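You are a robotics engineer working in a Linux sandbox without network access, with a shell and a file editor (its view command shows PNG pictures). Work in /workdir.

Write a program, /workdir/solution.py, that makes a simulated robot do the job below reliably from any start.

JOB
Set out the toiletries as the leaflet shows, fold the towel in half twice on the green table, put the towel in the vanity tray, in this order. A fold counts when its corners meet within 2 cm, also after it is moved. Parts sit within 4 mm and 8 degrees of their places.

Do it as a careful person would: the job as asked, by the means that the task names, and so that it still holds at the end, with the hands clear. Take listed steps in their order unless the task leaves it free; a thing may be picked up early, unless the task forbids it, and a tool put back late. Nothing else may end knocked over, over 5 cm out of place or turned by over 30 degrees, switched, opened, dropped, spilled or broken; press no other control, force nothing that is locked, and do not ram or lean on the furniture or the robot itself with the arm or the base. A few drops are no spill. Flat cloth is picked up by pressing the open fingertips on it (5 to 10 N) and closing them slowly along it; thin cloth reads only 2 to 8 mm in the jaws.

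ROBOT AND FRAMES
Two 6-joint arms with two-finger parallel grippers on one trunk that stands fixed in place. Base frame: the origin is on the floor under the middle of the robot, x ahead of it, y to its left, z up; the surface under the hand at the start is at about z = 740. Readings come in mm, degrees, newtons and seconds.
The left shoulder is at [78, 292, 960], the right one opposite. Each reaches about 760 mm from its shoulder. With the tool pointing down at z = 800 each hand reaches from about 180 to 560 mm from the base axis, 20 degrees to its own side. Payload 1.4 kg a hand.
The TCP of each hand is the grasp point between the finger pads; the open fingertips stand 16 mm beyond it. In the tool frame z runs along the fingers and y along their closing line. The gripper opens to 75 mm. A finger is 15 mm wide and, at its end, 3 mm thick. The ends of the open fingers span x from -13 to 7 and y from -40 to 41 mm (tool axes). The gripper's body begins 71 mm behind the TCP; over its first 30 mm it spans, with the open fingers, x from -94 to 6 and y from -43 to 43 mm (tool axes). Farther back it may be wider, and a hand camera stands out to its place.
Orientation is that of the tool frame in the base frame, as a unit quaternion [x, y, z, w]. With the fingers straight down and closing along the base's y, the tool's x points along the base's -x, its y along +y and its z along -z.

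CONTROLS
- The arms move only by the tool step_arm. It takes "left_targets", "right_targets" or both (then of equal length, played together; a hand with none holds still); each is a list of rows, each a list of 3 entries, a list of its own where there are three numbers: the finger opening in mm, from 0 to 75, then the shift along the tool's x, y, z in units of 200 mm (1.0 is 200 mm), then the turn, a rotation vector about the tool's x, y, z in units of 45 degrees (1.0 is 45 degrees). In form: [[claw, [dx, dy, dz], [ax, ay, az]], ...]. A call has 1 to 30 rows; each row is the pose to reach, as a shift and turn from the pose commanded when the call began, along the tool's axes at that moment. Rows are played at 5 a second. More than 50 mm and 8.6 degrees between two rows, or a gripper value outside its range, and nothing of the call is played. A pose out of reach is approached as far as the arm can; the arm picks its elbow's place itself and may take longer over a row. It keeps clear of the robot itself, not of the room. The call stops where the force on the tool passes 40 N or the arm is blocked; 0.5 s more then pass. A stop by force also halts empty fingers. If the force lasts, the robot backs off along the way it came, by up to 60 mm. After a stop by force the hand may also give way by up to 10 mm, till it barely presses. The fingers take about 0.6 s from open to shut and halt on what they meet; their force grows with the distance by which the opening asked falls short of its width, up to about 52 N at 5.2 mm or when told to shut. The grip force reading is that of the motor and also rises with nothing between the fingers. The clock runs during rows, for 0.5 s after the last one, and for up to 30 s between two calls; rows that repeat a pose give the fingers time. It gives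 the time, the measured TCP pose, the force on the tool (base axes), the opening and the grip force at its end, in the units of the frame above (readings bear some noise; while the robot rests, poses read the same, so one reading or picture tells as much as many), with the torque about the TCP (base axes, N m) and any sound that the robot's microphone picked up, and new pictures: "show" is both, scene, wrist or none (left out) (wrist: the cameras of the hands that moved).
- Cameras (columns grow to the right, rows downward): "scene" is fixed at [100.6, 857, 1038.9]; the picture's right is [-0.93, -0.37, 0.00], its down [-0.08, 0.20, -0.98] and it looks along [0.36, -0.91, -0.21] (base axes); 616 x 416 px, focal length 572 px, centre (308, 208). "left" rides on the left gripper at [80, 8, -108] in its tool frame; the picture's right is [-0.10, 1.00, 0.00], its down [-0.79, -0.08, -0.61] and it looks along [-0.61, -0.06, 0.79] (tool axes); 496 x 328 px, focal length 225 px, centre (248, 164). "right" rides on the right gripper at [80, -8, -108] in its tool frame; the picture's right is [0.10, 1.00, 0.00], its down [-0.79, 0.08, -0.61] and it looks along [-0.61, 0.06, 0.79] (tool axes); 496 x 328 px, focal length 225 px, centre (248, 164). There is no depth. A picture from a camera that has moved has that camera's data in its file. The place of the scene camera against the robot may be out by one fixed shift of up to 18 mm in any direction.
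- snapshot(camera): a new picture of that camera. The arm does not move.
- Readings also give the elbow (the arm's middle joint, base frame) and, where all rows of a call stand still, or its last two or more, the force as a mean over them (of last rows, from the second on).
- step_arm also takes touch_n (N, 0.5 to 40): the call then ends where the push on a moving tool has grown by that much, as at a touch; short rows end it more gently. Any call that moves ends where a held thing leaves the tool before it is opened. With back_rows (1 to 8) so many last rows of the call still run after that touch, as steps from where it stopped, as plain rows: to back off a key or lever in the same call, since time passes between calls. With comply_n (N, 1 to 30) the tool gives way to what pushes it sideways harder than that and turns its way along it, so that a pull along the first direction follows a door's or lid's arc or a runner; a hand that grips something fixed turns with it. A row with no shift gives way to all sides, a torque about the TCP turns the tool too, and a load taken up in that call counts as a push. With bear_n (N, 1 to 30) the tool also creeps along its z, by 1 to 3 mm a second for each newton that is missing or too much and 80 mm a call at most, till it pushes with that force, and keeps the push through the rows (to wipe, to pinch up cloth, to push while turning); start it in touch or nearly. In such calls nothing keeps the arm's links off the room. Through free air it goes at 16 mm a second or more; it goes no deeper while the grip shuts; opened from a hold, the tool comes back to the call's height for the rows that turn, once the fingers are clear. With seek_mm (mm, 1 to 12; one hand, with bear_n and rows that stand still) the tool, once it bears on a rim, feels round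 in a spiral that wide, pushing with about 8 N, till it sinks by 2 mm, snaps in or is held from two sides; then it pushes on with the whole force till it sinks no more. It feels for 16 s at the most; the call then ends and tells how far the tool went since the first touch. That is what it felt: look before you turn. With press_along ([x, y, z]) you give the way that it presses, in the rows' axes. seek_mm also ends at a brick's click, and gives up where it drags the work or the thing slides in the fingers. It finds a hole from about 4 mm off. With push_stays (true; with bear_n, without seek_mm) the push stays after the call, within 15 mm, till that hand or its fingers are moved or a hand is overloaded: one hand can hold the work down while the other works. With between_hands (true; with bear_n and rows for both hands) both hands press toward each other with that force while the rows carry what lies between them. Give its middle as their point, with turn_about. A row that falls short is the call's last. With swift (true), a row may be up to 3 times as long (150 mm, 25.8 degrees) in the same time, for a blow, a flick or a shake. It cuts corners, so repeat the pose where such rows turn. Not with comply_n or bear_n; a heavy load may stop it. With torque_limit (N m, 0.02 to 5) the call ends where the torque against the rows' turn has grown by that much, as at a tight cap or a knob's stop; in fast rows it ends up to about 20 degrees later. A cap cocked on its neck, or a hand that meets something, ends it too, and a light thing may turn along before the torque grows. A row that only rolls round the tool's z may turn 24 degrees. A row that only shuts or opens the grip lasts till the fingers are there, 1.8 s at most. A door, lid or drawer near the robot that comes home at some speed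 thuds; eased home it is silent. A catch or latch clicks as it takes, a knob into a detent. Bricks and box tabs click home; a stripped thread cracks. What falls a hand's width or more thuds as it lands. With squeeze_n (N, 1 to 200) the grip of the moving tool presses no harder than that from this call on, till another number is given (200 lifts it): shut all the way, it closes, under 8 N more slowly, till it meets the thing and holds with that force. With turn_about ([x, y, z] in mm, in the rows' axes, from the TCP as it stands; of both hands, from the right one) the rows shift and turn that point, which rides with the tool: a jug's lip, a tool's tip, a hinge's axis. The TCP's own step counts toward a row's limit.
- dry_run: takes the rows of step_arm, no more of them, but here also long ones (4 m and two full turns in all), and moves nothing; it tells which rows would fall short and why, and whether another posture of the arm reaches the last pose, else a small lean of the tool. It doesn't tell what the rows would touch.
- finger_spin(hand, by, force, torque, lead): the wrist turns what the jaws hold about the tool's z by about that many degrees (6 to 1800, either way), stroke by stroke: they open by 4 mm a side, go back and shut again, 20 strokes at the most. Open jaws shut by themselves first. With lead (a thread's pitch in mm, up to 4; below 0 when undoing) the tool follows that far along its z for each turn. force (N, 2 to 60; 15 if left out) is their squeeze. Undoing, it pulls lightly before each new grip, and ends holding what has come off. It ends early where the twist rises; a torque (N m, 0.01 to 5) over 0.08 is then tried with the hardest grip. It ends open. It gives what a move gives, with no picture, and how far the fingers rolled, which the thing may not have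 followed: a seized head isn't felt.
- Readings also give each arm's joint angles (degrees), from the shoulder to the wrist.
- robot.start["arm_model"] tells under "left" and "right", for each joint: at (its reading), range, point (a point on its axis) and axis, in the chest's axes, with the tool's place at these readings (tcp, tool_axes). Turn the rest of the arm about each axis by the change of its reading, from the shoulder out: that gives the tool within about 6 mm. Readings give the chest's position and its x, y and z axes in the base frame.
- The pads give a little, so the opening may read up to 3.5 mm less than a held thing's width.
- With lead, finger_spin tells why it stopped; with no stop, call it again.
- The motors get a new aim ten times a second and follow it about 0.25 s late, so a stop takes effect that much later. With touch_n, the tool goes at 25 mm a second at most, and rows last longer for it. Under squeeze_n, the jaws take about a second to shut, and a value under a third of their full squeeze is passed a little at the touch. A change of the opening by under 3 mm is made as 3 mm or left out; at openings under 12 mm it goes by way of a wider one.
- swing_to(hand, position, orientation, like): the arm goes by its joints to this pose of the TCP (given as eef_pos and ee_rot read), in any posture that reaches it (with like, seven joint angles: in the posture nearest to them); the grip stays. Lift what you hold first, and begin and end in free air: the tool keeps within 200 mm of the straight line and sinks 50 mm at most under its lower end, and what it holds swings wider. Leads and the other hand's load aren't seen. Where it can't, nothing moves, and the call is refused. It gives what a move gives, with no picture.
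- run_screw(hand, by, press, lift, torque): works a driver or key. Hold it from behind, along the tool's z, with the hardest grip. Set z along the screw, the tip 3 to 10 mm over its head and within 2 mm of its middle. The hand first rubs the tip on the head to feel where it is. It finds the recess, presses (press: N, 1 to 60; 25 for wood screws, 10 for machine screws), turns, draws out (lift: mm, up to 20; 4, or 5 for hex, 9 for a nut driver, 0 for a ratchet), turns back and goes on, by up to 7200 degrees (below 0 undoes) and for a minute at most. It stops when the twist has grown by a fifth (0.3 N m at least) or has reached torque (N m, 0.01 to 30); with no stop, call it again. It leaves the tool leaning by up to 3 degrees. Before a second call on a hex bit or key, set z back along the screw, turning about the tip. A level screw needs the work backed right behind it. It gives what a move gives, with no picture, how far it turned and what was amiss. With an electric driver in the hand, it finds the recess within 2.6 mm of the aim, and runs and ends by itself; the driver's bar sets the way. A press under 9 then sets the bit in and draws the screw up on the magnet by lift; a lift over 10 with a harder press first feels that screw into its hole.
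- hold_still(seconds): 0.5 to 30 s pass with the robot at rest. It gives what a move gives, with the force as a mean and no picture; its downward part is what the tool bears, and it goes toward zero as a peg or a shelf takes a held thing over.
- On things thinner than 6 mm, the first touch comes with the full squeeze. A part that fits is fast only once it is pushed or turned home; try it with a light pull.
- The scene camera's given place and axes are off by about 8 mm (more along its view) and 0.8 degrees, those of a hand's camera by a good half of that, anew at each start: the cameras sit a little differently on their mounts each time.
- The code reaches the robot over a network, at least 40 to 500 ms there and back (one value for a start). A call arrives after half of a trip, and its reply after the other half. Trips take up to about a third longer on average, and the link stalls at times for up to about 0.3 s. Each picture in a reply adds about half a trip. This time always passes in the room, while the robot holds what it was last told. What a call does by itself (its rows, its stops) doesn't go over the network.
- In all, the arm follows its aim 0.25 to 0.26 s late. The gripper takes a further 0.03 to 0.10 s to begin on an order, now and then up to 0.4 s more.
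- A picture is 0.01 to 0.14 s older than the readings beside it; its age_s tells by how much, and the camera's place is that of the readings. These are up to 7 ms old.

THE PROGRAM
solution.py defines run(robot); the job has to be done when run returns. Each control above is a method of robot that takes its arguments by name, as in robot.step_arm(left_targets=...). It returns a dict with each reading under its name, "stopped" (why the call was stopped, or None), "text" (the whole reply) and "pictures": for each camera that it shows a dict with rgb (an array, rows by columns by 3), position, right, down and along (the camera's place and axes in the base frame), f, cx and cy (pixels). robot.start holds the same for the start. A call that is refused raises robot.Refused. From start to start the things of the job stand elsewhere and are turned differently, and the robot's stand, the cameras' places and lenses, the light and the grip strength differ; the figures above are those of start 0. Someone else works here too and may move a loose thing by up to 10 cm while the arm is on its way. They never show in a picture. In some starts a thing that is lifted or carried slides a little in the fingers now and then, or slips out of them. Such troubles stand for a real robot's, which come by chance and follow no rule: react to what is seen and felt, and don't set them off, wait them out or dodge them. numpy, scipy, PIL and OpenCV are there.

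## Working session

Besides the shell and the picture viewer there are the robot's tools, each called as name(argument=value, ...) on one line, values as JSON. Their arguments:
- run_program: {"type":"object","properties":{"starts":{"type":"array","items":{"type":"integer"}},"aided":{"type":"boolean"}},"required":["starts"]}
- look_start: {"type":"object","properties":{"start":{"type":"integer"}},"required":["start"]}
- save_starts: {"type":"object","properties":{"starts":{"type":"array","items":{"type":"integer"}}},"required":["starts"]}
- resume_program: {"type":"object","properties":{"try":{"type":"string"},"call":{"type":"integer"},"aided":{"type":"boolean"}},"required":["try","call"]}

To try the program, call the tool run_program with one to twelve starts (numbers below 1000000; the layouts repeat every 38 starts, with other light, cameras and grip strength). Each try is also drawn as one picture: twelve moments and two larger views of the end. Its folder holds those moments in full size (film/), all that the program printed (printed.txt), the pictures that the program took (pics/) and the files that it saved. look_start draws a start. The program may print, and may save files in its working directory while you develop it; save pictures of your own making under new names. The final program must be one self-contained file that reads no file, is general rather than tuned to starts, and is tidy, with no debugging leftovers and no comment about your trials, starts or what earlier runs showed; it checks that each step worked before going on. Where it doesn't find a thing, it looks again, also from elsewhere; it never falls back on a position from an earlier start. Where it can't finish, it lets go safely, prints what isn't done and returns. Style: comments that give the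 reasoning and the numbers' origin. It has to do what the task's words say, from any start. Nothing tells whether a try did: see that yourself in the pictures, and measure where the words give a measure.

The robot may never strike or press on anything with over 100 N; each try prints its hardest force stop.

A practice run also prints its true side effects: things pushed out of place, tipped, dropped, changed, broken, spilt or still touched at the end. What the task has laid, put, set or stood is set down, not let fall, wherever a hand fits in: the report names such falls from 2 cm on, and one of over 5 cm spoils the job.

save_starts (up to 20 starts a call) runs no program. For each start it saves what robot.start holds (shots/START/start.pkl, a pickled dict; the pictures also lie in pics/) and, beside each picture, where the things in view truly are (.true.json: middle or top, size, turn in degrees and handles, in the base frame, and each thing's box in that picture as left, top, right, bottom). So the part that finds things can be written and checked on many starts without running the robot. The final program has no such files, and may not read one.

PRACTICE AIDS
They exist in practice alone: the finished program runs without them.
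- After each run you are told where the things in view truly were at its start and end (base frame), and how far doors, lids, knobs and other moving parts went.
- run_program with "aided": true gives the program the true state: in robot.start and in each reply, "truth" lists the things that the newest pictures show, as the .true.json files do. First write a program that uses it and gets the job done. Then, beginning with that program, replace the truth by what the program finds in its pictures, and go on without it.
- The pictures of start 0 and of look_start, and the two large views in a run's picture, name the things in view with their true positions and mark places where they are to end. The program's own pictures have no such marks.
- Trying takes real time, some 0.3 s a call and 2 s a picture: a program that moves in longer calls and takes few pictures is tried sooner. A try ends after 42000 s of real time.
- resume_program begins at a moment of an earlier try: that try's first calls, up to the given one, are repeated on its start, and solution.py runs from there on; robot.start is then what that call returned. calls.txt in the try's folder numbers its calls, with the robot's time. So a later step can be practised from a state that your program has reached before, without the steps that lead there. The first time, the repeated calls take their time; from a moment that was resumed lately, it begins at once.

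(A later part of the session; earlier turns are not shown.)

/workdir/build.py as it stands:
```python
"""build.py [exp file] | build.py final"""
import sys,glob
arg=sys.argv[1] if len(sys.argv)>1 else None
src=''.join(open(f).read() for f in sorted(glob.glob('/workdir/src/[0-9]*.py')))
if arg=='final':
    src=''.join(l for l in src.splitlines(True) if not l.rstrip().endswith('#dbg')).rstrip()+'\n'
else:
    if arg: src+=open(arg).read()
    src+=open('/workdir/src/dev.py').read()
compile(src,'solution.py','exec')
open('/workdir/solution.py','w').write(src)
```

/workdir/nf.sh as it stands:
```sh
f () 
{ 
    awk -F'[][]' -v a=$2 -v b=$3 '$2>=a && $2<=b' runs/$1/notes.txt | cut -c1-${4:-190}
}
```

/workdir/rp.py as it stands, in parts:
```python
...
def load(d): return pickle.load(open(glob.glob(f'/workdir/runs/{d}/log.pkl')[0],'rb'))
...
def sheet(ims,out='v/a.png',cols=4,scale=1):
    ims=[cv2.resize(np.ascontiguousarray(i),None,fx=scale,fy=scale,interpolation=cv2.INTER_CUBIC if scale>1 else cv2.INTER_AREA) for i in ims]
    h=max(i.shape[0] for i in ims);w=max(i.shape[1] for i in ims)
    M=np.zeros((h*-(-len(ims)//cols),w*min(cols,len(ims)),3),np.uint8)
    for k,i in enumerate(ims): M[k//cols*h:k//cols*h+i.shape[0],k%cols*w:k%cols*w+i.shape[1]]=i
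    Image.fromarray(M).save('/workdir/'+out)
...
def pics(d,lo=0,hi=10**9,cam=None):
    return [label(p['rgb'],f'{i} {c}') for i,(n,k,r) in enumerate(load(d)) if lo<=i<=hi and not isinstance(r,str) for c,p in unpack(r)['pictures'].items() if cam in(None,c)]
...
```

View /workdir/runs/077_start1136/film.png

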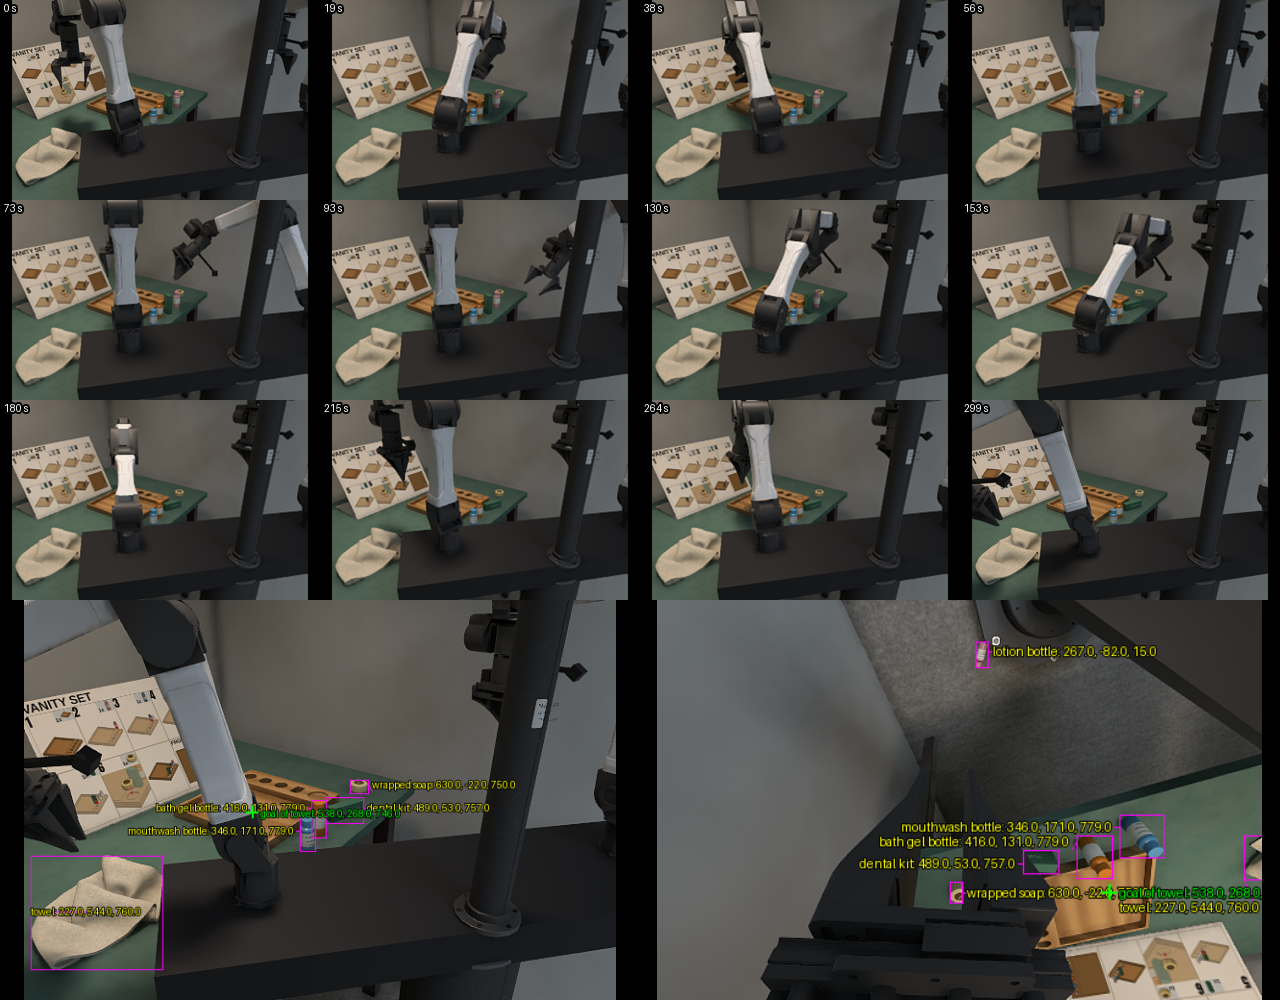

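```bash
cd /workdir && source nf.sh; for d in 075_start1098 076_start1060 069_start1060 069_start1022; do echo == $d; f $d 66 100 | grep -E "plan|gripped|STOPPED|thud|rest lotion|rest dental" | cut -c1-170; done; python3 - <<'E'
from rp import *
ims=[]
for d in ('077_start1136','075_start1098'):
    L=load(d)
    for i in range(74,90):
        n,k,r=L[i]
        T={t['name']:t for t in r.get('truth') or []}
        print(i,n,r.get('time_s'),r.get('left_eef_pos'),r.get('left_finger_gap'),r.get('left_gripper_force'),r.get('left_wrist_force'),k.get('squeeze_n'),[(T[x]['centre'],T[x]['tilt']) for x in ('lotion bottle','dental kit') if x in T])
    ims+=pics(d,72,89,'left')[:4]
sheet(ims,cols=4,scale=0.8)
E
```

```text
== 075_start1098
[66] rest lotion 0.54 [0.55 0.96] [494.6  32.8 740.4] off truth [ 0.1 -1.2  0.4  0.   0. ]
[66] rest dental kit 0.59 [0.6  0.95] [444.1  86.1 739.9] off truth [-0.1 -0.7 -0.1  1.4  0. ]
[66] plan lotion left pitch 45.00 yaws 37.29 -45.00 cost 70.02 direct 
[73] rest lotion 0.45 [0.47 0.89] [498.   36.2 740.5] off truth [3.5 2.2 0.5 0.  0. ]
[79] gripped lotion 0.49 28.80 30.00 hand off [ 2.35 -0.1   2.43] item [-2.7  -2.81  2.15]
[81] STOPPED stopped in row 1 (left hand): the held thing left the tool; the commanded pose is now the measured one
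[99] rest lotion 0.55 [0.56 0.96] [487.3  31.1 763.2] off truth [-2.3 -0.3  5.7  0.  71. ]
[99] plan lotion left pitch 90.00 yaws 32.29 0.00 cost 133.91 [-91.3 240.9 755.2] [0.71 0.66 0.24]
== 076_start1060
[66] rest lotion 0.40 [0.4  0.96] [494.7  33.3 740.1] off truth [ 0.3 -0.   0.1  0.   0. ]
[66] rest dental kit 0.47 [0.48 0.92] [442.9  84.3 740.5] off truth [-1.2 -1.8  0.5  1.2  0. ]
[66] plan lotion left pitch 45.00 yaws 38.10 -45.00 cost 75.32 direct 
[73] rest lotion 0.49 [0.51 0.89] [496.4  33.3 740.7] off truth [2.1 0.1 0.7 0.  0. ]
[79] gripped lotion 0.54 28.90 30.00 hand off [3.08 1.73 2.47] item [-2.25 -1.64  1.72]
== 069_start1060
[66] rest lotion 0.53 [0.54 0.96] [494.   32.8 740.2] off truth [-0.1 -0.7  0.2  0.   0. ]
[66] rest dental kit 0.53 [0.55 0.92] [443.9  85.7 739.7] off truth [-0.  -0.8 -0.3  1.4  0. ]
[66] plan lotion left pitch 45.00 yaws 40.96 -45.00 cost 74.70 direct 
[73] rest lotion 0.48 [0.51 0.89] [497.2  35.  740.7] off truth [3.1 1.4 0.7 0.  0. ]
[79] gripped lotion 0.53 28.90 30.00 hand off [ 0.51 -1.17 -0.56] item [-2.31 -2.4   1.73]
== 069_start1022
[66] rest lotion 0.56 [0.57 0.96] [494.6  32.2 739.8] off truth [ 0.5 -1.3 -0.2  0.   0. ]
[66] rest dental kit 0.58 [0.6  0.95] [444.3  85.9 739.7] off truth [ 0.4 -0.5 -0.3  2.8  0. ]
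[66] plan lotion left pitch 45.00 yaws 30.07 -45.00 cost 78.91 direct 
[73] rest lotion 0.44 [0.46 0.89] [496.2  33.8 740.2] off truth [2.1 0.2 0.2 0.  0. ]
[79] gripped lotion 0.47 29.00 30.00 hand off [0.9  0.15 1.04] item [-1.57 -1.53  1.34]
[100] plan mouthwash left pitch 45.00 yaws -41.14 -45.00 cost 30.66 direct 
74 snapshot None None None None None None [([498.0, 31.0, 779.0], 0), ([448.0, 84.0, 785.0], 0)]
75 step_arm 137.2 [496.6, 31.2, 800.5] 47.9 0.1 [-2.1, 2.3, 1.9] None [([498.0, 31.0, 779.0], 0), ([448.0, 84.0, 785.0], 0)]
76 step_arm 138.1 [495.9, 30.5, 794.8] 47.9 0.0 [-4.8, 5.4, -0.1] None [([498.0, 31.0, 779.0], 0), ([448.0, 84.0, 785.0], 0)]
77 hold_still 139.6 [496.0, 30.6, 794.9] 47.9 0.1 [-3.1, 2.2, 1.6] None [([498.0, 31.0, 779.0], 0), ([448.0, 84.0, 785.0], 0)]
78 snapshot None None None None None None [([498.0, 31.0, 779.0], 0), ([448.0, 84.0, 785.0], 0)]
79 step_arm 142.0 [496.5, 31.0, 793.3] 29.0 19.2 [0.5, 0.3, 0.1] 22.0 [([497.0, 31.0, 779.0], 0), ([448.0, 84.0, 785.0], 0)]
80 step_arm 143.2 [496.5, 31.0, 793.3] 29.0 19.3 [-0.1, 0.6, -0.2] None [([497.0, 31.0, 779.0], 0), ([448.0, 84.0, 785.0], 0)]
81 step_arm 144.8 [496.2, 32.2, 868.4] 18.2 0.0 [-0.4, 1.2, -1.2] None [([460.0, 59.0, 771.0], 62), ([440.0, 106.0, 785.0], 22)]
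82 swing_to 145.9 [496.2, 31.9, 867.8] 0.0 24.2 [-0.4, 1.1, 0.4] None [([397.0, -39.0, 242.0], 121), ([489.0, 53.0, 757.0], 90)]
83 step_arm 147.3 [495.1, 31.2, 869.0] 0.0 24.0 [-1.6, 1.6, 0.4] None [([267.0, -82.0, 15.0], 90), ([489.0, 53.0, 757.0], 90)]
84 step_arm 148.9 [495.1, 31.3, 869.0] 18.2 0.1 [-2.0, 2.6, -0.4] None [([267.0, -82.0, 15.0], 90), ([489.0, 53.0, 757.0], 90)]
85 step_arm 150.3 [496.5, 32.9, 868.9] 18.2 0.1 [-0.9, 0.3, 0.3] None [([267.0, -82.0, 15.0], 90), ([489.0, 53.0, 757.0], 90)]
86 step_arm 151.6 [496.0, 30.8, 899.9] 18.2 0.0 [-1.1, 0.4, 0.1] None [([267.0, -82.0, 15.0], 90), ([489.0, 53.0, 757.0], 90)]
87 step_arm 152.9 [495.5, 30.7, 898.6] 0.0 29.6 [-2.4, 2.9, -0.4] None [([267.0, -82.0, 15.0], 90), ([489.0, 53.0, 757.0], 90)]
88 step_arm 156.3 [462.0, 122.8, 958.2] 0.0 30.8 [0.6, -0.5, -0.6] None [([267.0, -82.0, 15.0], 90), ([489.0, 53.0, 757.0], 90)]
89 hold_still 157.6 [462.0, 122.8, 958.4] 0.0 30.4 [1.5, -2.2, 1.0] None [([267.0, -82.0, 15.0], 90), ([489.0, 53.0, 757.0], 90)]
74 step_arm 123.6 [497.7, 32.3, 799.6] 48.1 0.0 [0.4, 0.2, 1.3] None [([498.0, 31.0, 779.0], 0), ([448.0, 84.0, 785.0], 0)]
75 step_arm 124.4 [496.7, 33.4, 793.6] 48.1 0.1 [-3.6, 2.5, 1.4] None [([498.0, 31.0, 779.0], 0), ([448.0, 84.0, 785.0], 0)]
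76 hold_still 125.6 [496.7, 33.4, 793.7] 48.1 0.0 [-2.6, 2.2, 0.6] None [([498.0, 31.0, 779.0], 0), ([448.0, 84.0, 785.0], 0)]
77 snapshot None None None None None None [([498.0, 31.0, 779.0], 0), ([448.0, 84.0, 785.0], 0)]
78 step_arm 127.8 [497.2, 32.1, 792.0] 28.8 19.2 [-1.6, 2.0, -0.2] 22.0 [([497.0, 31.0, 779.0], 0), ([448.0, 84.0, 785.0], 0)]
79 step_arm 128.9 [497.5, 32.5, 791.9] 28.8 20.0 [-3.0, 3.7, 0.5] None [([497.0, 31.0, 779.0], 0), ([448.0, 84.0, 785.0], 0)]
80 step_arm 130.3 [495.2, 31.7, 837.5] 25.2 0.0 [-1.8, 2.5, -1.8] None [([504.0, 38.0, 792.0], 10), ([448.0, 84.0, 785.0], 0)]
81 step_arm 131.2 [496.7, 31.7, 839.8] 13.0 0.1 [-2.0, 2.4, -0.2] None [([521.0, 54.0, 767.0], 71), ([448.0, 84.0, 785.0], 0)]
82 swing_to 132.1 [496.7, 31.6, 840.1] 0.0 28.3 [-0.2, 0.2, 0.5] None [([521.0, 54.0, 767.0], 71), ([448.0, 84.0, 785.0], 0)]
83 step_arm 133.3 [497.0, 32.6, 839.9] 0.0 28.4 [-1.4, 1.3, 0.1] None [([521.0, 54.0, 767.0], 71), ([448.0, 84.0, 785.0], 0)]
84 step_arm 134.6 [496.9, 32.5, 839.8] 18.1 0.0 [0.1, -0.4, 0.6] None [([521.0, 54.0, 767.0], 71), ([448.0, 84.0, 785.0], 0)]
85 step_arm 136.1 [496.1, 32.8, 863.1] 18.1 0.0 [-0.2, 0.9, -2.0] None [([521.0, 54.0, 767.0], 71), ([448.0, 84.0, 785.0], 0)]
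86 step_arm 137.6 [496.4, 34.7, 893.9] 18.1 0.1 [1.0, 0.4, -1.8] None [([521.0, 54.0, 767.0], 71), ([448.0, 84.0, 785.0], 0)]
87 step_arm 139.0 [496.6, 33.6, 896.1] 0.0 17.1 [2.9, -3.0, 1.3] None [([521.0, 54.0, 767.0], 71), ([448.0, 84.0, 785.0], 0)]
88 step_arm 141.9 [468.1, 130.6, 951.7] 0.0 16.8 [3.9, -3.0, 0.1] None [([521.0, 54.0, 767.0], 71), ([448.0, 84.0, 785.0], 0)]
89 hold_still 143.1 [468.0, 130.4, 951.7] 0.0 16.8 [3.5, -3.4, 1.7] None [([521.0, 54.0, 767.0], 71), ([448.0, 84.0, 785.0], 0)]
```

View /workdir/v/a.png

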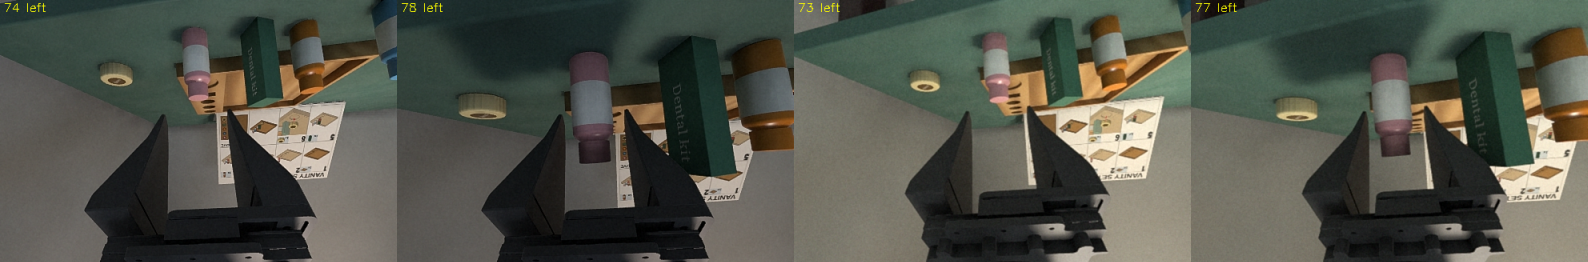

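```bash
cd /workdir && sed -n 1,379p src/55_setout.py
```

```text
# ---------------------------------------------------------------- setting out the toiletries

PAD = np.array([0.0, 0.0, 10.0])  # the point between the pads that is put on an item's axis (tool axes)
PITCHES, SPINS = np.arange(-120, 121, 5.0), np.arange(0, 360, 15.0)
GRASPS = np.array([tool(SPINS, pitch) for pitch in PITCHES])
SEARCH_SPOTS = [[-190, 10], [-190, 260], [-150, -220], [-20, 280], [50, -60], [-120, 480]]  # in the tray's frame
SQUEEZE = 22.0  # keeps an item from swivelling between the pads, and does not dent the carton
# The leaflet's steps, which go along the row of wells: pink, blue and orange cap, carton, soap.
LEAFLET = [(Bottle, "lotion"), (Bottle, "mouthwash"), (Bottle, "bath gel"), (Carton, "dental kit"), (Soap, "soap")]


class Toiletries:
    """Puts the five items into their wells, in the leaflet's order."""

    def __init__(self, room, views, towel):
        self.room, self.body = room, room.body
        self.attempt, self.failed = None, []  # arm, place and the hand's axes there
        self.items = [kind(name, seat) for (kind, name), seat in zip(LEAFLET, SEATS)]
        missing = [item for item in self.items if not item.find(room, views)]
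        self.chart_items()
        for item in missing:
            try:
                self.search(item, lenient=False)
            except Failure:
                towel.draw_back()
                for other in sorted(self.items, key=lambda other: other is not item):  # it may have pushed others too
                    self.search(other)

    def chart_items(self):
        found = [item for item in self.items if item.foot is not None]
        self.room.things = {item.name: item.balls(item.foot, item.axes) for item in found}
        self.room.tray.filled = [item.seat for item in found if self.off_seat(item) < 20]

    def off_seat(self, item):
        """How far the item's foot or top is from where it belongs."""
        miss = item.foot - self.room.tray.to_room(item.seat)
        return max(norm(miss), norm(miss + item.height * (item.axes[:, 2] - UP)))

    def search(self, item, views=(), lenient=True):
        """Look where the item was last or seemed to be, and then all over the table, until it shows."""
        room, views, done = self.room, list(views), []
        spots = list(room.tray.to_room(at(SEARCH_SPOTS, TABLE_Z)))
        if item.foot is not None:
            spots = [at(item.foot, TABLE_Z)] + sorted(spots, key=lambda spot: norm(spot - item.foot))
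        while spots:
            fresh = item.hunch is not None and all(norm(item.hunch - spot) > 50 for spot in done)
            done.append(item.hunch if fresh else spots.pop(0))
            views += room.look(done[-1])
            if item.find(room, views):
                break
        else:
            if not (lenient and item.find(room, views, SURE)):
                raise Failure("the %s was not found" % item.name)
        self.chart_items()

    def take_stock(self, doubted):
        """Look afresh at the tray and find these items. Returns all that are not in their wells."""
        room = self.room
        views = room.look_at_tray()
        for item in [item for item in doubted if not self.in_well(item, views)]:
            seat = room.tray.to_room(item.seat)
            score, foot, axes = item.fit(views, seat + 3 * UP, room.tray.axes, [5, 5, 4, 10, 10, 6], 14)
            note("   leaning %.2f" % score, foot - room.tray.to_room(item.seat), axes[:, 2])  #dbg
            if score > 1.35 * SURE:  # it leans on the rim
                item.foot, item.axes = foot, axes
            else:
                self.search(item, views)
        self.chart_items()
        return [item for item in self.items if self.off_seat(item) > 0.1]

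    def in_well(self, item, views, sure=SURE):
        """Whether the item shows upright in its well."""
        tray = self.room.tray
        seat = tray.to_room(item.seat)
        score, foot, axes = item.fit(views, seat, tray.axes, [2, 2, 0.3, 0, 0, 4])
        if score > sure and norm(foot - seat) > item.leeway:  # the picture's own well may be the better mark
            foot = foot + at(seat, TRAY_TOP) - self.mouth(item, views)
        note("at well", item.name, "%.2f" % score, np.array(item.parts), foot - seat, "truth", -off_truth(tray, item, tray.to_room(item.seat), tray.axes))  #dbg
        if score < sure or norm(foot - seat) > item.leeway:
            return False
        item.foot, item.axes = seat, tray.axes
        return True

    def grasp(self, item, foot, axes, grasps):
        """Hand poses for grasps given in the item's frame."""
        R = axes @ grasps
        p = foot + item.hold * axes[:, 2] - R @ PAD
        lowest = (p[..., 2:] + R[..., 2, :] @ np.array([[7, 0, TIP], [-13, 0, TIP]]).T).min(-1)
        # The fingertips stay off the ground, and off the part of the item that goes into the well.
        sunk = (TRAY_TOP - item.seat[2] + 2) * max(axes[2, 2], 0)
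        floor = self.room.tray.ground(foot + item.hold * axes[:, 2]) + 1 + sunk
        return p + np.maximum(floor - lowest, 0)[..., None] * UP, R

    def costs(self, arm, item, foot, axes):
        """What each grasp costs on the item in this pose; infinite where it is not possible."""
        p, R = self.grasp(item, foot, axes, GRASPS)
        aside = np.abs(wrap(bearing(R[..., 1]) - 90 - bearing(p - arm.base)))
        slant = np.degrees(np.arccos(np.clip(-R[..., 2, 2], -1, 1)))
        uneven = np.abs(R[..., 2, 1])  # how far from level the fingers close
        worth = (uneven < 0.15 + 0.3 * axes[2, 2]) & (aside < 110) & (slant < 62) & (norm(p - arm.base) < 760)
        costs = np.full(worth.shape, np.inf)
        if worth.any():
            clear = self.room.clearance(arm, p[worth], R[worth], 2 * item.half[1] + 18, [item.name, "arms"])
            sight = np.linspace(p[worth] + R[worth] @ arm.eye, foot + 15 * UP, 12)
            hidden = np.clip(8 - self.room.distance(sight, [item.name]).min(0), 0, 20)
            costs[worth] = np.where(clear > 3, 3 * np.maximum(14 - clear, 0) + 3 * hidden, np.inf)
        for lift in (0, 45):
            possible = np.isfinite(costs)
            if possible.any():  # an arm that is nearly straight cannot be placed finely
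                q, reached = arm.solve(p[possible] + lift * UP, R[possible], margin=4.0)
                cramped = 0.3 * np.maximum(50 - arm.elbow_room(q), 0)
                costs[possible] += np.where(reached, 0.02 * np.maximum(68 - q[:, 2], 0) ** 2 + cramped, np.inf)
        for other, place, tried in self.failed:  # next time, have the hand turned otherwise, by up to 60 degrees
            costs += 30 * np.maximum((R * tried).sum((-1, -2)) - 2, 0) * (other is arm and norm(place - foot) < 15)
        return costs + 0.3 * slant + 0.002 * aside ** 2 + 40 * uneven

    def stages(self, item):
        """Poses in which to set the item down for a new grip: first upright, then as it lies but turned."""
        room, chart = self.room, self.room.chart
        bay = room.tray.to_room(at(grid([-80, -15, 50], [-15, 75]).reshape(-1, 2), TRAY_FLOOR))
        near = at([arm.base + reach * heading(yaw) for arm in self.body.arms for reach in (300, 380, 460)
                   for yaw in range(-45, 46, 15)], TABLE_Z)
        free = np.minimum(room.bare, chart.depth(room.green > 0.6 * room.seen))  # and not on the towel
        free = np.minimum(chart.read(free, near), room.distance(near + 15 * UP, [item.name]))
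        near = sorted(near[free > 45], key=lambda place: norm(place - item.foot))[:9:2]
        yield [(place, room.tray.axes) for place in [*bay, *near]]
        if item.axes[2, 2] < 0.3:
            lift = np.abs(item.axes[2]) @ item.half * UP
            yield [(place + lift - item.half[2] * axes[:, 2], axes)
                   for place in [bay[0], *near] for axes in turn(np.outer(SPINS[::3], UP)) @ item.axes]

    def plan(self, item, away_from=None):
        """The next move: item, arm, grasp, and the pose in which to set it down. That is its well if one grasp
        suits both ends, or else the stage from which the way on is cheapest. None if there is no way."""
        tray = self.room.tray

        def tables(foot, axes):
            return np.array([self.costs(arm, item, foot, axes) for arm in self.body.arms])

        def stop(foot, axes, costs, onward):
            """What it costs from here on, over [arm, pitch, spin, the item's turn on arrival]."""
            return np.stack([np.roll(costs, -step, 2) for step in range(len(SPINS))], -1) + onward, foot, axes

        def stage(foot, axes, ways_on):
            costs = tables(foot, axes)
            onward = [(np.roll(costs, -step, 2) + ways_on).min() for step in range(len(SPINS))]
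            return stop(foot, axes, costs, onward + only_every(90) + 30)

        def only_every(degrees):
            return np.where(item.round | (SPINS % degrees == 0), 0, np.inf)

        seat, here = tray.to_room(item.seat), tables(item.foot, item.axes)
        # The camera cannot aim at a well that it sees edge on.
        sight = np.degrees(np.arcsin(unit(GRASPS @ (self.body.left.eye - PAD) + item.hold * UP)[..., 2]))
        at_well = tables(seat, tray.axes) + 6 * np.maximum(28 - sight, 0)
        stops = [stop(seat, tray.axes, at_well + only_every(90), only_every(180))]
        for poses in self.stages(item):
            ways_on = np.min([costs.min(-1) for costs, _, _ in stops], 0)
            if away_from or (here + ways_on).min() > 75:
                stops += [stage(*pose, ways_on) for pose in poses]
        stops = [(here[..., None] + costs + (np.inf if away_from and norm(goal - away_from.foot) < 130 else 0)
                  + (500 if away_from and goal is seat else 0), goal, axes) for costs, goal, axes in stops]
        costs, goal, axes = min(stops, key=lambda stop: stop[0].min())
        if costs.min() >= 500:
            return None
        arm, pitch, spin, step = np.unravel_index(costs.argmin(), costs.shape)
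        note("plan", item.name, self.body.arms[arm].name, "pitch", PITCHES[pitch], "yaws", wrap(SPINS[spin] + bearing(item.axes[:, 0])), wrap(SPINS[spin] + SPINS[step]), "cost", costs.min(), "direct" if goal is seat else tray.to_own(goal), "" if axes[2, 2] > 0.5 else axes[:, 2])  #dbg
        return item, self.body.arms[arm], GRASPS[pitch, spin], goal, axes @ turn(SPINS[step] * UP)

    def hover(self, arm, item, grasp):
        """Bring the open hand over the item, drawn back or tilted as far as needed to see all of it, and look."""
        p, R = self.grasp(item, item.foot, item.axes, grasp)
        back, tilt = grid([0, 30, 60, 90], [0, 10, 20, 30, 40]).reshape(-1, 2).T
        p, R = at(p, TABLE_Z + 125) + np.outer(back, unit(at(R[:, 0], 0.0))), R @ turn(np.outer(tilt, [0, 1, 0]))
        eye, axes = arm.camera(p, R)
        ends = np.array([((item.foot + end * item.axes[:, 2] - eye)[:, None] @ axes)[:, 0] for end in (0, item.height)])
        cut_off = ((ends[..., 1] - item.radius) / ends[..., 2]).min(0) < -0.68  # the picture's upper edge
        self.room.make_way(arm)
        best = self.room.best_pose(arm, p, R, back + 4 * tilt + 500 * cut_off, item.width(grasp) + 18, margin=4.0) or 0
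        self.room.travel(arm, p[best], R[best])
        self.body.grip(arm, item.width(grasp) + 18)
        return self.body.look(arm)

    def pick_up(self, arm, item, grasp, views):
        """Grip the item. Returns its pose in the tool's frame."""
        body, tray, axes, width = self.body, self.room.tray, item.axes, item.width(grasp)
        if not item.rest(tray, views, item.foot, item.axes):
            raise Failure("the %s is no longer where it was" % item.name)
        p, R = self.grasp(item, item.foot, axes if item.round else item.axes, grasp)
        body.move(arm, (p + 55 * UP, R), (p + 4 * UP, R), speed=90)
        body.nudge(arm, PAD, p + R @ PAD)
        # With a second view from between the fingers, its place against the hand needs no known height.
        views.append(body.look(arm))
        if np.median(views[1].light[views[1].free]) < 12:  # the camera is right over the robot's own base
            views.pop()
        score, foot, axes = item.fit(views, item.foot, item.axes, [4, 4, 3 * len(views) - 3, 0, 0, 4], 12, by_colour=0)
        note("  near score", item.fit(views[-1:], foot, axes, [1, 1, 1, 0, 0, 1], 4, by_colour=0)[0])  #dbg
        if item.fit(views[-1:], foot, axes, [1, 1, 1, 0, 0, 1], 4, by_colour=0)[0] < SURE:
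            raise Failure("the %s is not between the fingers" % item.name)
        body.grip(arm, 0, squeeze_n=SQUEEZE)
        body.grip(arm, 0, rows=2)
        note("gripped", item.name, "%.2f" % score, arm.opening, width, "hand off", (arm.pose()[0] - p) @ R, "item", foot - item.foot)  #dbg
        if not -5 < arm.opening - width < 3:
            raise Failure("the %s was not gripped" % item.name)
        p, R = arm.pose()
        foot, axes = (foot - p) @ R, R.T @ axes
        # The pads centre the item and bring its axis into their plane.
        held = (foot + item.hold * axes[:, 2]) * [1, 0, 1]
        axes = align(axes[:, 2], unit(axes[:, 2] * [1, 0, 1])) @ axes
        return held - item.hold * axes[:, 2], axes

    @staticmethod
    def hand_for(held, foot, R, axis=UP):
        """The hand's pose, near the axes R, that brings the held item's foot there and its axis this way."""
        R = align(R @ held[1][:, 2], axis) @ R
        return foot - R @ held[0], R

    @staticmethod
    def in_hand(view, item, held):
        """How the item sits in the fingers now. It may have slid down, or swivelled about the pads."""
        p, R = view.arm.pose(view.q)
        foot, axes, pad = p + R @ held[0], R @ held[1], p + R @ PAD
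        results = [item.fit([view], foot, axes, [0.8, 0.8, 0.6, 0.5, 0.5, 0.5], by_colour=0)]
        guesses = [(0, 0), (6, 0), (12, 0), (19, 0), (0, -7), (0, 7)]
        if results[0][0] < 1.2 * SURE:
            guesses += [(0, side * swivel) for side in (-1, 1) for swivel in range(14, 50, 7)]
        for slide, swivel in guesses:
            swung = turn(swivel * R[:, 1])
            results.append(item.fit([view], pad + swung @ (foot - pad) - slide * UP, swung @ axes,
                                    [1.2, 1.2, 2, 0.5, 0.5, 0.5], by_colour=0))
        # One picture can mislead, so a change has to fit it clearly better.
        favour = [1.12] + [0.9 if swivel else 1.0 for _, swivel in guesses]
        best = np.argmax([result[0] for result in results] * np.array(favour))
        note("in hand", np.array([r[0] for r in results]), results[best][1] - foot, np.degrees(results[best][2][:2, 2] - axes[:2, 2]), "SLID" if best else "")  #dbg
        _, foot, axes = results[best]
        return (foot - p) @ R, R.T @ axes

    def mouth(self, item, views):
        """Where the item's well opens, as this hand must reckon it. A view tells the direction five times
        better than the distance."""
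        tray, weights, total = self.room.tray, 0, 0
        for view in views:
            # An outstretched arm may be 15 mm off, and from so close that is more than one search covers.
            fits = [TrayFit(view, tray, near, 0.3) for near in (True, False)]
            fits += [TrayFit(view, tray, False, 0.3, 16 * heading(yaw)[:2]) for yaw in range(0, 360, 60)]
            fit = max(fits, key=lambda fit: fit.count * (1.2 if fit in fits[:2] else 1.0))
            point = fit.to_room(at(item.seat, TRAY_TOP))
            note("  mouth", fit.count, fit.wells, fit.fair, point - tray.to_room(at(item.seat, TRAY_TOP)))  #dbg
            if fit.fair:
                weight = np.eye(3) - 0.96 * np.outer(*[unit(point - view.eye)] * 2)
                weights, total = weights + weight, total + weight @ point
        if not np.any(weights):
            raise Failure("the tray is no longer where it was")
        return np.linalg.solve(weights, total)

    def insert(self, arm, item, held, R):
        """Stand the held item in its well. There is 1.4 mm of play, about what the camera and the arm are good for,
        so each touch on the rim rules out one place and the likeliest that is left comes next."""
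        body, depth = self.body, TRAY_TOP - item.seat[2]
        views = [body.look(arm)]
        held, mouth = self.in_hand(views[0], item, held), self.mouth(item, views)
        for _ in range(3):  # close in until two views agree
            body.move(arm, self.hand_for(held, mouth + 14 * UP, R), speed=50)
            views.append(body.look(arm))
            before, mouth = mouth, self.mouth(item, views[-1:])
            if norm(mouth - before) < 4:
                break
        mouth = self.mouth(item, views[-2:])
        offsets = grid(np.arange(-8, 8.1, 0.5), np.arange(-4, 4.1, 0.5)).reshape(-1, 2)
        places = mouth + offsets @ [np.cross(R[:, 1], UP), at(R[:, 1], 0.0)]
        odds = (1 + norm((offsets - [item.mirage, 0]) / [2.5, 1.3]) ** 2) ** -2
        rim = mouth[2]
        for _ in range(9):
            held = self.in_hand(views[-1], item, held)
            note("  off truth", off_truth(self.room.tray, item, arm.pose()[0] + arm.pose()[1] @ held[0] - mouth + self.room.tray.to_room(at(item.seat, TRAY_TOP)), arm.pose()[1] @ held[1]))  #dbg
            if not item.round:
                R = turn(wrap(self.room.tray.yaw - bearing(R @ held[1][:, 0]), 180) * UP) @ R
            aim = places[odds.argmax()]
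            p, R = self.hand_for(held, aim, R)
            body.move(arm, (p + 14 * UP, R), (p + 9 * UP, R), speed=30)
            for height in (5.5, 3.5, 3, 2.5, 2):
                miss = body.nudge(arm, held[0], aim + height * UP) - aim
                note("    nudge", miss)  #dbg
                if miss[2] < 5 and norm(miss[:2]) < 0.7:
                    break
            note("  try", offsets[odds.argmax()], "J3 %d" % arm.q[2])  #dbg
            foot = body.lower(arm, held[0], aim - depth * UP)
            rim = max(rim, foot[2])
            if foot[2] < min(rim, mouth[2] + 3) - 0.6 * depth:
                return
            for tried in (aim, foot):  # it slides on as it is pressed
                odds *= 1 - 0.6 * np.exp(-(norm((places - tried)[:, :2]) / 1.5) ** 4)
            body.move(arm, (p + 14 * UP, R), speed=40)
            views.append(body.look(arm))
        raise Failure("the %s does not go into its well" % item.name)

    def set_down(self, arm, p, R):
        self.body.move(arm, (p + 10 * UP, R), speed=60)
        self.body.lower(arm, PAD, p + R @ PAD - 3 * UP)

    def carry(self, arm, item, held, p, R):
        """Take the held item to a pose, as low as the way allows: it may slip out."""
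        heights = max(p[2], self.hand_for(held, (TRAY_TOP + 22) * UP, R)[0][2]) + np.array([0, 30, 60, 85])
        self.room.travel(arm, p, R, heights, ignore=[item.name], load=item.balls(*held))
        if arm.opening < 15:
            raise Slipped("the %s has slipped out" % item.name)

    def release(self, arm):
        p, R = arm.pose()
        self.body.move(arm, (p, R))  # takes off the pressure, which would push the freed hand down
        self.body.grip(arm, min(arm.opening + 18, OPEN), rows=2)
        self.body.move(arm, (at(p, max(p[2], TABLE_Z + 130)), R), speed=100)

    def next_move(self, item):
        """A move of the item or, if it has fallen against others, of one of those."""
        others = [other for other in self.items if self.off_seat(other) > 25 and 0 < norm(other.foot - item.foot) < 130]
        move = self.plan(item)
        for other in sorted(others, key=lambda other: norm(other.foot - item.foot - item.hold * item.axes[:, 2])):
            move = move or self.plan(other, away_from=item)
        if not move:
            raise Failure("the %s cannot be brought to its well" % item.name)
        return move

    def bring(self, item, arm, grasp, goal, axes):
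        """Make a move. True if the item then stands in its well."""
        to_well = norm(goal - self.room.tray.to_room(item.seat)) < 1
        views = [self.hover(arm, item, grasp)]
        if self.off_seat(item) < 25 and self.in_well(item, views):  # the look from afar has erred
            return True
        try:
            self.attempt = arm, item.foot, item.axes @ grasp
            held = self.pick_up(arm, item, grasp, views)
            taken = arm.pose()
            try:
                p, R = self.hand_for(held, at(goal, TRAY_TOP + 28), axes @ grasp, axes[:, 2])
                self.attempt = arm, goal, R
                self.carry(arm, item, held, p, R)
                if to_well:
                    self.insert(arm, item, held, R)
                else:
                    held_now = self.in_hand(self.body.look(arm), item, held)
                    self.set_down(arm, *self.hand_for(held_now, goal, R, axes[:, 2]))
            except Failure:
                if arm.opening > 15:  # still in the hand: back to where it stood
                    self.carry(arm, item, held, taken[0] + 25 * UP, taken[1])
                    self.set_down(arm, *taken)
                else:
                    item.foot = at(arm.pose()[0], TABLE_Z)
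                raise
        finally:
            self.release(arm)
        item.foot, item.axes = goal, axes
        views = [self.body.look(arm)]  # the hand's shadow dulls the item now
        if not (self.in_well(item, views, 0.6 * SURE) if to_well else item.rest(self.room.tray, views, goal, axes)):
            raise Failure("the %s is not where it was put" % item.name)
        self.chart_items()
        return to_well

    def set_out(self, astray=None):
        """Bring the items to their wells, until a look at the tray shows them all there."""
        astray, troubles = list(self.items if astray is None else astray), 0
        for _ in range(30):
            if not astray:
                return
            try:
                self.attempt = None
                if self.bring(*self.next_move(astray[0])):
                    astray = astray[1:] or self.take_stock(self.items)
            except Failure as trouble:
                note("TROUBLE", trouble)  #dbg
                if self.attempt and not isinstance(trouble, Slipped):
                    self.failed.append(self.attempt)
                troubles += 1
                if troubles > 10:
                    raise
                astray = self.take_stock([item for item in self.items if item not in astray[1:]])
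        raise Failure("the %s does not stay in its well" % astray[0].name)
```

```bash
cd /workdir && source nf.sh; f 077_start1100 501 548 | cut -c1-170; f 077_start1100 660 692 | cut -c1-170; echo; f 077_start1103 374 452 | grep -v "led " | cut -c1-190; echo; f 077_start1121 570 654 | grep -v "led " | cut -c1-190; python3 - <<'E'
from rp import *
fs=['077_start1103/shot0396','077_start1103/shot0450','077_start1121/shot0595','077_start1121/shot0652']
sheet([cv2.imread(f'runs/{f}.png')[...,::-1] for f in fs]+pics('077_start1103',429,432,'left')+pics('077_start1103',429,432,'right')+pics('077_start1121',628,631,'left')+pics('077_start1121',628,631,'right'),cols=4,scale=0.8)
E
```

```text
[501] shot 2 cover 0.52 [[411. 457. 743.] [436.  63. 743.] [430.  75. 749.] [411. 460. 753.]] 0.52
[501]   widths [142.8 145.6]
[501] strip [[-8,184,3],[17,-210,3],[11,-198,9],[-8,187,13]]   D [3, 13]
[504]   corner left [403.2 467.4 742.8] -42.00 [0.8 1. ]
[504]   inset 2 [6.99 0.37 0.  ] True
[507]   corner left [432.2  59.9 742.8] 53.00 [0.81 1.  ]
[507]   inset 2 [35.1 28.4  0. ] True
[507] FAILED 1 the towel's corners do not meet
[507] site [418.9 272.7 740. ] 0 [-205.  400.  740.] 79.57 79.57
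[514] shot 2 cover 0.52 [[411. 457. 743.] [436.  63. 743.] [430.  75. 749.] [411. 460. 753.]] 0.52
[514] UPPER
[517]   corner left [405.1 467.  742.8] -43.20 [0.79 1.  ]
[517]   inset 2 [ 6.04 -0.68  0.  ] True
[520]   corner left [432.9  60.1 742.8] 53.00 [0.78 1.  ]
[520]   inset 2 [34.1 28.3  0. ] True
[529]   corner left [408.8 470.7 742.8] -47.29 [0.84 0.97]
[529]   corner right [429.8  61.9 742.8] 52.71 [0.79 1.  ]
[529]   tucks [0. 0.]
[529] hover [[-8,184,3],[17,-210,3],[11,-198,9],[-8,187,13]]   D [3, 13]
[532]   pinch left [-2.5  -0.42 -3.32] gap 2.90 [-4.9 -0.4  5.7] pitch 0 felt -3.22
[532]   pinch right [ 0.22 -0.11  3.02] gap 8.00 [-6.  -2.6  4.7] pitch 40 felt 4.22
[534] pinched [[-5,183,3],[49,-202,9],[45,-196,5],[17,187,26]] tips [[16,177,4],[50,-167,10]] D [22, 7]
[546] shot 2 cover 0.52 [[414. 455. 743.] [440.  64. 743.] [430.  71. 747.] [418. 459. 753.]] 0.51
[546] UPPER
[662] shot 3 cover 0.25 [[477. 270. 743.] [469. 264. 765.] [471. 281. 754.] [473. 275. 748.]] 0.28
[662] packet [-86.4 309.  740. ] 90.00 [200.2 141.4]
[662] STAGED mid [-86. 306.] axis 90 179 size 197 139 top 775.00 z0 2 [[-6,8,22],[11,6,11],[5,4,5]] D 17
[670]   pinch right [-0.9  -0.66  3.56] gap 9.00 [-3.9 -5.8  5.1] pitch 45 felt 5.36
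[671] pinched mid [-84. 308.] axis 92 -179 size 189 129 top 777.00 z0 2 [[-10,7,22],[10,6,11],[4,4,5]] D 20
[673]   led right [ 2.63  0.29 -0.25] [ 0 45  0] gap 8.00
[675] laid mid [-40.  31.] axis 92 -179 size 179 132 top 806.00 z0 8 [[-17,7,21],[4,4,11],[1,3,6]] D 21
[691] tray [np.int64(39), np.int64(39), np.int64(102), np.int64(104)] [2.15 3.12 1.27 1.68]
[691] shot 2 cover 0.24 [[521.  -2. 749.] [515. -18. 771.] [517.   2. 760.] [518.  -1. 755.]] 0.26
[691] packet [-41.6  25.1 740. ] 87.00 [196.6 140.1]
[692] STOWED mid [-40.  28.] axis 90 -179 size 193 134 top 787.00 z0 8 [[-16,6,22],[4,4,11],[1,3,6]] D 20

[375] hanging [[-112,204,48],[-134,-186,36],[-97,-191,312],[-96,191,320]] tips [[-94,175,314],[-91,-177,311]] D [21, 37]
[381]   corner left [409.  486.8 742.8] -50.00 [0.88 1.  ]
[381]   corner right [393.4  90.5 742.8] 45.00 [0.9 1. ]
[382] coming back [[-1,205,3],[-14,-190,3],[57,-199,83],[55,192,82]] tips [[56,177,76],[57,-177,84]] D [57, 72]
[383] down [[-2,205,3],[-16,-187,3],[1,-169,22],[13,209,25]] tips [[12,195,18],[1,-145,23]] D [16, 25]
[386] FOLD1 [[-4,205,3],[-22,-188,3],[-13,-174,11],[-2,206,14]]   D [2, 17]
[396] shot 2 cover 0.55 [[409. 480. 743.] [391.  87. 743.] [400. 101. 751.] [411. 481. 754.]] 0.51
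[396]   widths [144.7 150.9]
[396] strip [[-4,205,3],[-22,-188,3],[-13,-174,11],[-2,206,14]]   D [2, 17]
[396] FAILED 1 the first fold is askew
[396] site [412.8 274.9 740. ] 0 [-195.  400.  740.] 71.47 71.47
[402] shot 2 cover 0.55 [[409. 480. 743.] [391.  87. 743.] [400. 101. 751.] [411. 481. 754.]] 0.51
[402] UPPER
[405]   corner left [405.4 484.4 742.8] -46.50 [0.8 1. ]
[405]   inset 2 [10.   -0.26  0.  ] True
[408]   corner left [389.2  84.5 742.8] 43.50 [0.85 1.  ]
[408]   inset 2 [13.76  9.64  0.  ] True
[417]   corner left [406.  492.5 742.8] -48.52 [0.8  0.97]
[417]   corner right [389.8  91.4 742.8] 43.88 [0.91 1.  ]
[417]   tucks [0. 0.]
[417] hover [[-4,205,3],[-22,-188,3],[-13,-174,11],[-2,206,14]]   D [2, 17]
[420]   pinch left [-4.33 -2.27 -2.52] gap 3.10 [-3.6 -1.2  6. ] pitch 0 felt -2.55
[420]   pinch right [-1.61 -0.79  3.05] gap 3.80 [-5.6 -2.4  5.9] pitch 30 felt 3.83
[422] pinched [[-3,202,3],[11,-164,20],[13,-157,17],[20,202,25]] tips [[19,192,5],[11,-153,10]] D [23, 7]
[422]   run-up 90
[426] hanging [[-189,108,94],[-93,-186,327],[-92,-178,326],[-95,188,331]] tips [[-91,178,314],[-90,-179,321]] D [8]
[432]   no match [0.43 0.9 ]
[432] FAILED 0 the towel's edge is not where it should be
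[435] laid out [[-4,164,3],[3,-190,34],[4,-181,33],[3,185,38]] tips [[3,178,19],[2,-177,26]] D [22, 9]
[437] site [412.8 274.9 740. ] 0 [-195.  400.  740.] 71.47 71.47
[450] shot 3 cover 0.52 [[411. 440. 743.] [398.  66. 747.] [400.  75. 760.] [396. 462. 751.]] 0.51
[450] UPPER

[571] hanging [[-44,193,50],[5,-196,63],[-21,-199,312],[-37,193,321]] tips [[-31,175,320],[-28,-178,317]] D [7, 27]
[577]   corner left [181.7 616.3 742.8] -30.00 [0.86 1.  ]
[577]   corner right [317.  246.6 742.8] 60.00 [0.61 1.  ]
[578] coming back [[-3,189,3],[49,-192,3],[63,-204,74],[58,188,87]] tips [[56,175,83],[57,-178,82]] D [61, 19]
[579] down [[-5,189,3],[36,-195,3],[46,-177,22],[10,197,27]] tips [[8,188,22],[37,-152,25]] D [16, 21]
[582] FOLD1 [[-6,188,3],[40,-193,3],[36,-183,15],[-6,195,12]]   D [6, 11]
[595] shot 3 cover 0.53 [[188. 605. 743.] [332. 248. 743.] [325. 256. 755.] [186. 611. 752.]] 0.51
[595]   widths [142.  133.5]
[595] strip [[-6,188,3],[40,-193,3],[36,-183,15],[-6,195,12]]   D [6, 11]
[595] FAILED 1 the first fold is askew
[595] site [242.8 424.3 740. ] 15 [-105.  410.  740.] 128.33 128.33
[601] shot 2 cover 0.52 [[188. 605. 743.] [332. 248. 743.] [325. 256. 755.] [186. 611. 752.]] 0.51
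[601] UPPER
[604]   corner left [183.1 615.2 742.8] -29.40 [0.82 1.  ]
[604]   inset 2 [6.66 2.16 0.  ] True
[607]   corner left [316.7 241.2 742.8] 54.20 [0.63 1.  ]
[607]   inset 2 [ 4.31 25.58  0.  ] True
[616]   corner left [179.9 628.3 742.8] -32.74 [0.76 0.88]
[616]   corner right [309.9 248.7 742.8] 56.06 [0.59 0.89]
[616]   tucks [0. 0.]
[616] hover [[-6,188,3],[40,-193,3],[36,-183,15],[-6,195,12]]   D [6, 11]
[619]   pinch left [ 1.06 -1.83  0.6 ] gap 3.50 [-2.8 -2.5  5.4] pitch 0 felt 1.54
[619]   pinch right [0.38 1.85 5.43] gap 4.10 [-5.8 -4.6  5.6] pitch 50 felt 6.41
[621] pinched [[25,187,5],[12,-182,3],[45,-174,25],[24,190,17]] tips [[23,192,8],[48,-143,13]] D [2, 34]
[621]   run-up 30
[625] hanging [[-29,178,315],[-54,-122,72],[-33,-203,333],[-34,180,325]] tips [[-30,174,318],[-29,-177,322]] D [5]
[631]   corner left [234.8 642.6 742.8] -25.00 [0.54 0.92]
[631]   no match [0.21 1.  ]
[631] FAILED 0 the towel's edge is not where it should be
[634] laid out [[-14,171,19],[183,-96,8],[-17,-212,35],[-14,173,32]] tips [[-17,175,22],[-16,-178,25]] D [2]
[636] site [242.8 424.3 740. ] 15 [-105.  410.  740.] 128.33 128.33
[652] shot 4 cover 0.58 [[179. 584. 754.] [444. 379. 749.] [266. 208. 750.] [170. 576. 762.]] 0.54
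[652] UPPER
```

View /workdir/v/a.png

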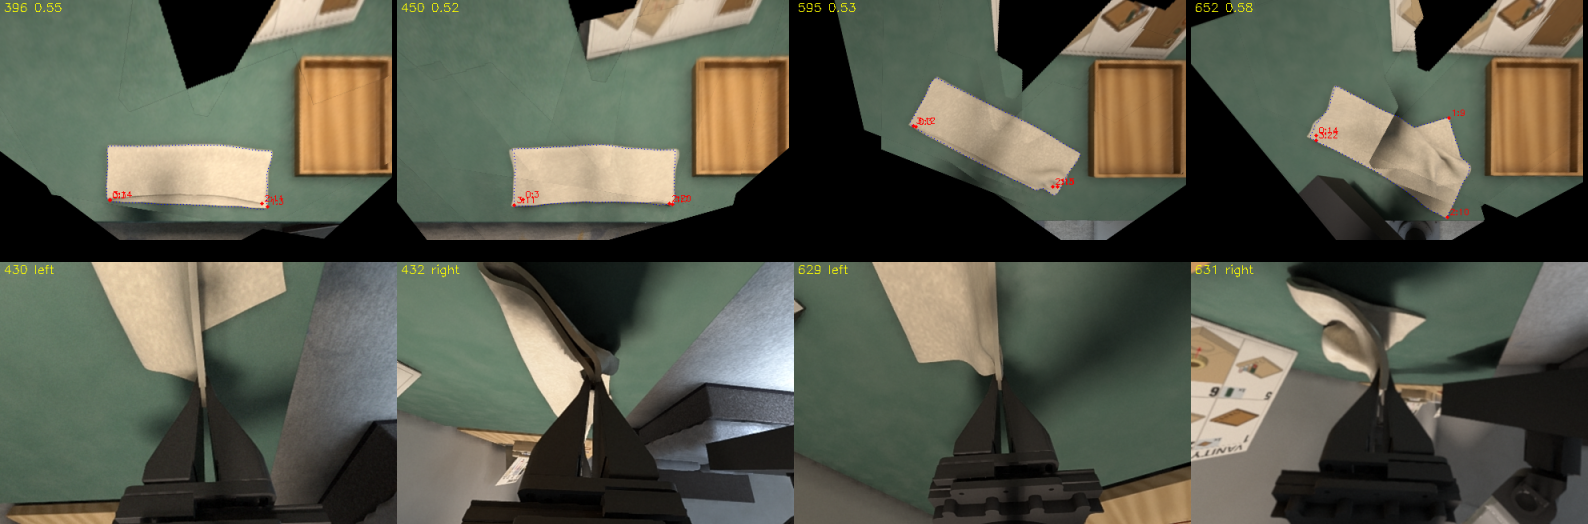

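```bash
cd /workdir && diff -r src exp/src_077 && python3 build.py final && wc solution.py && awk 'length>120' solution.py | head; grep -n "dbg\|note(\|truth\|open(\|pickle\|imwrite\|\.save(" solution.py | head
```

```text
  2271  16273 125274 solution.py
```

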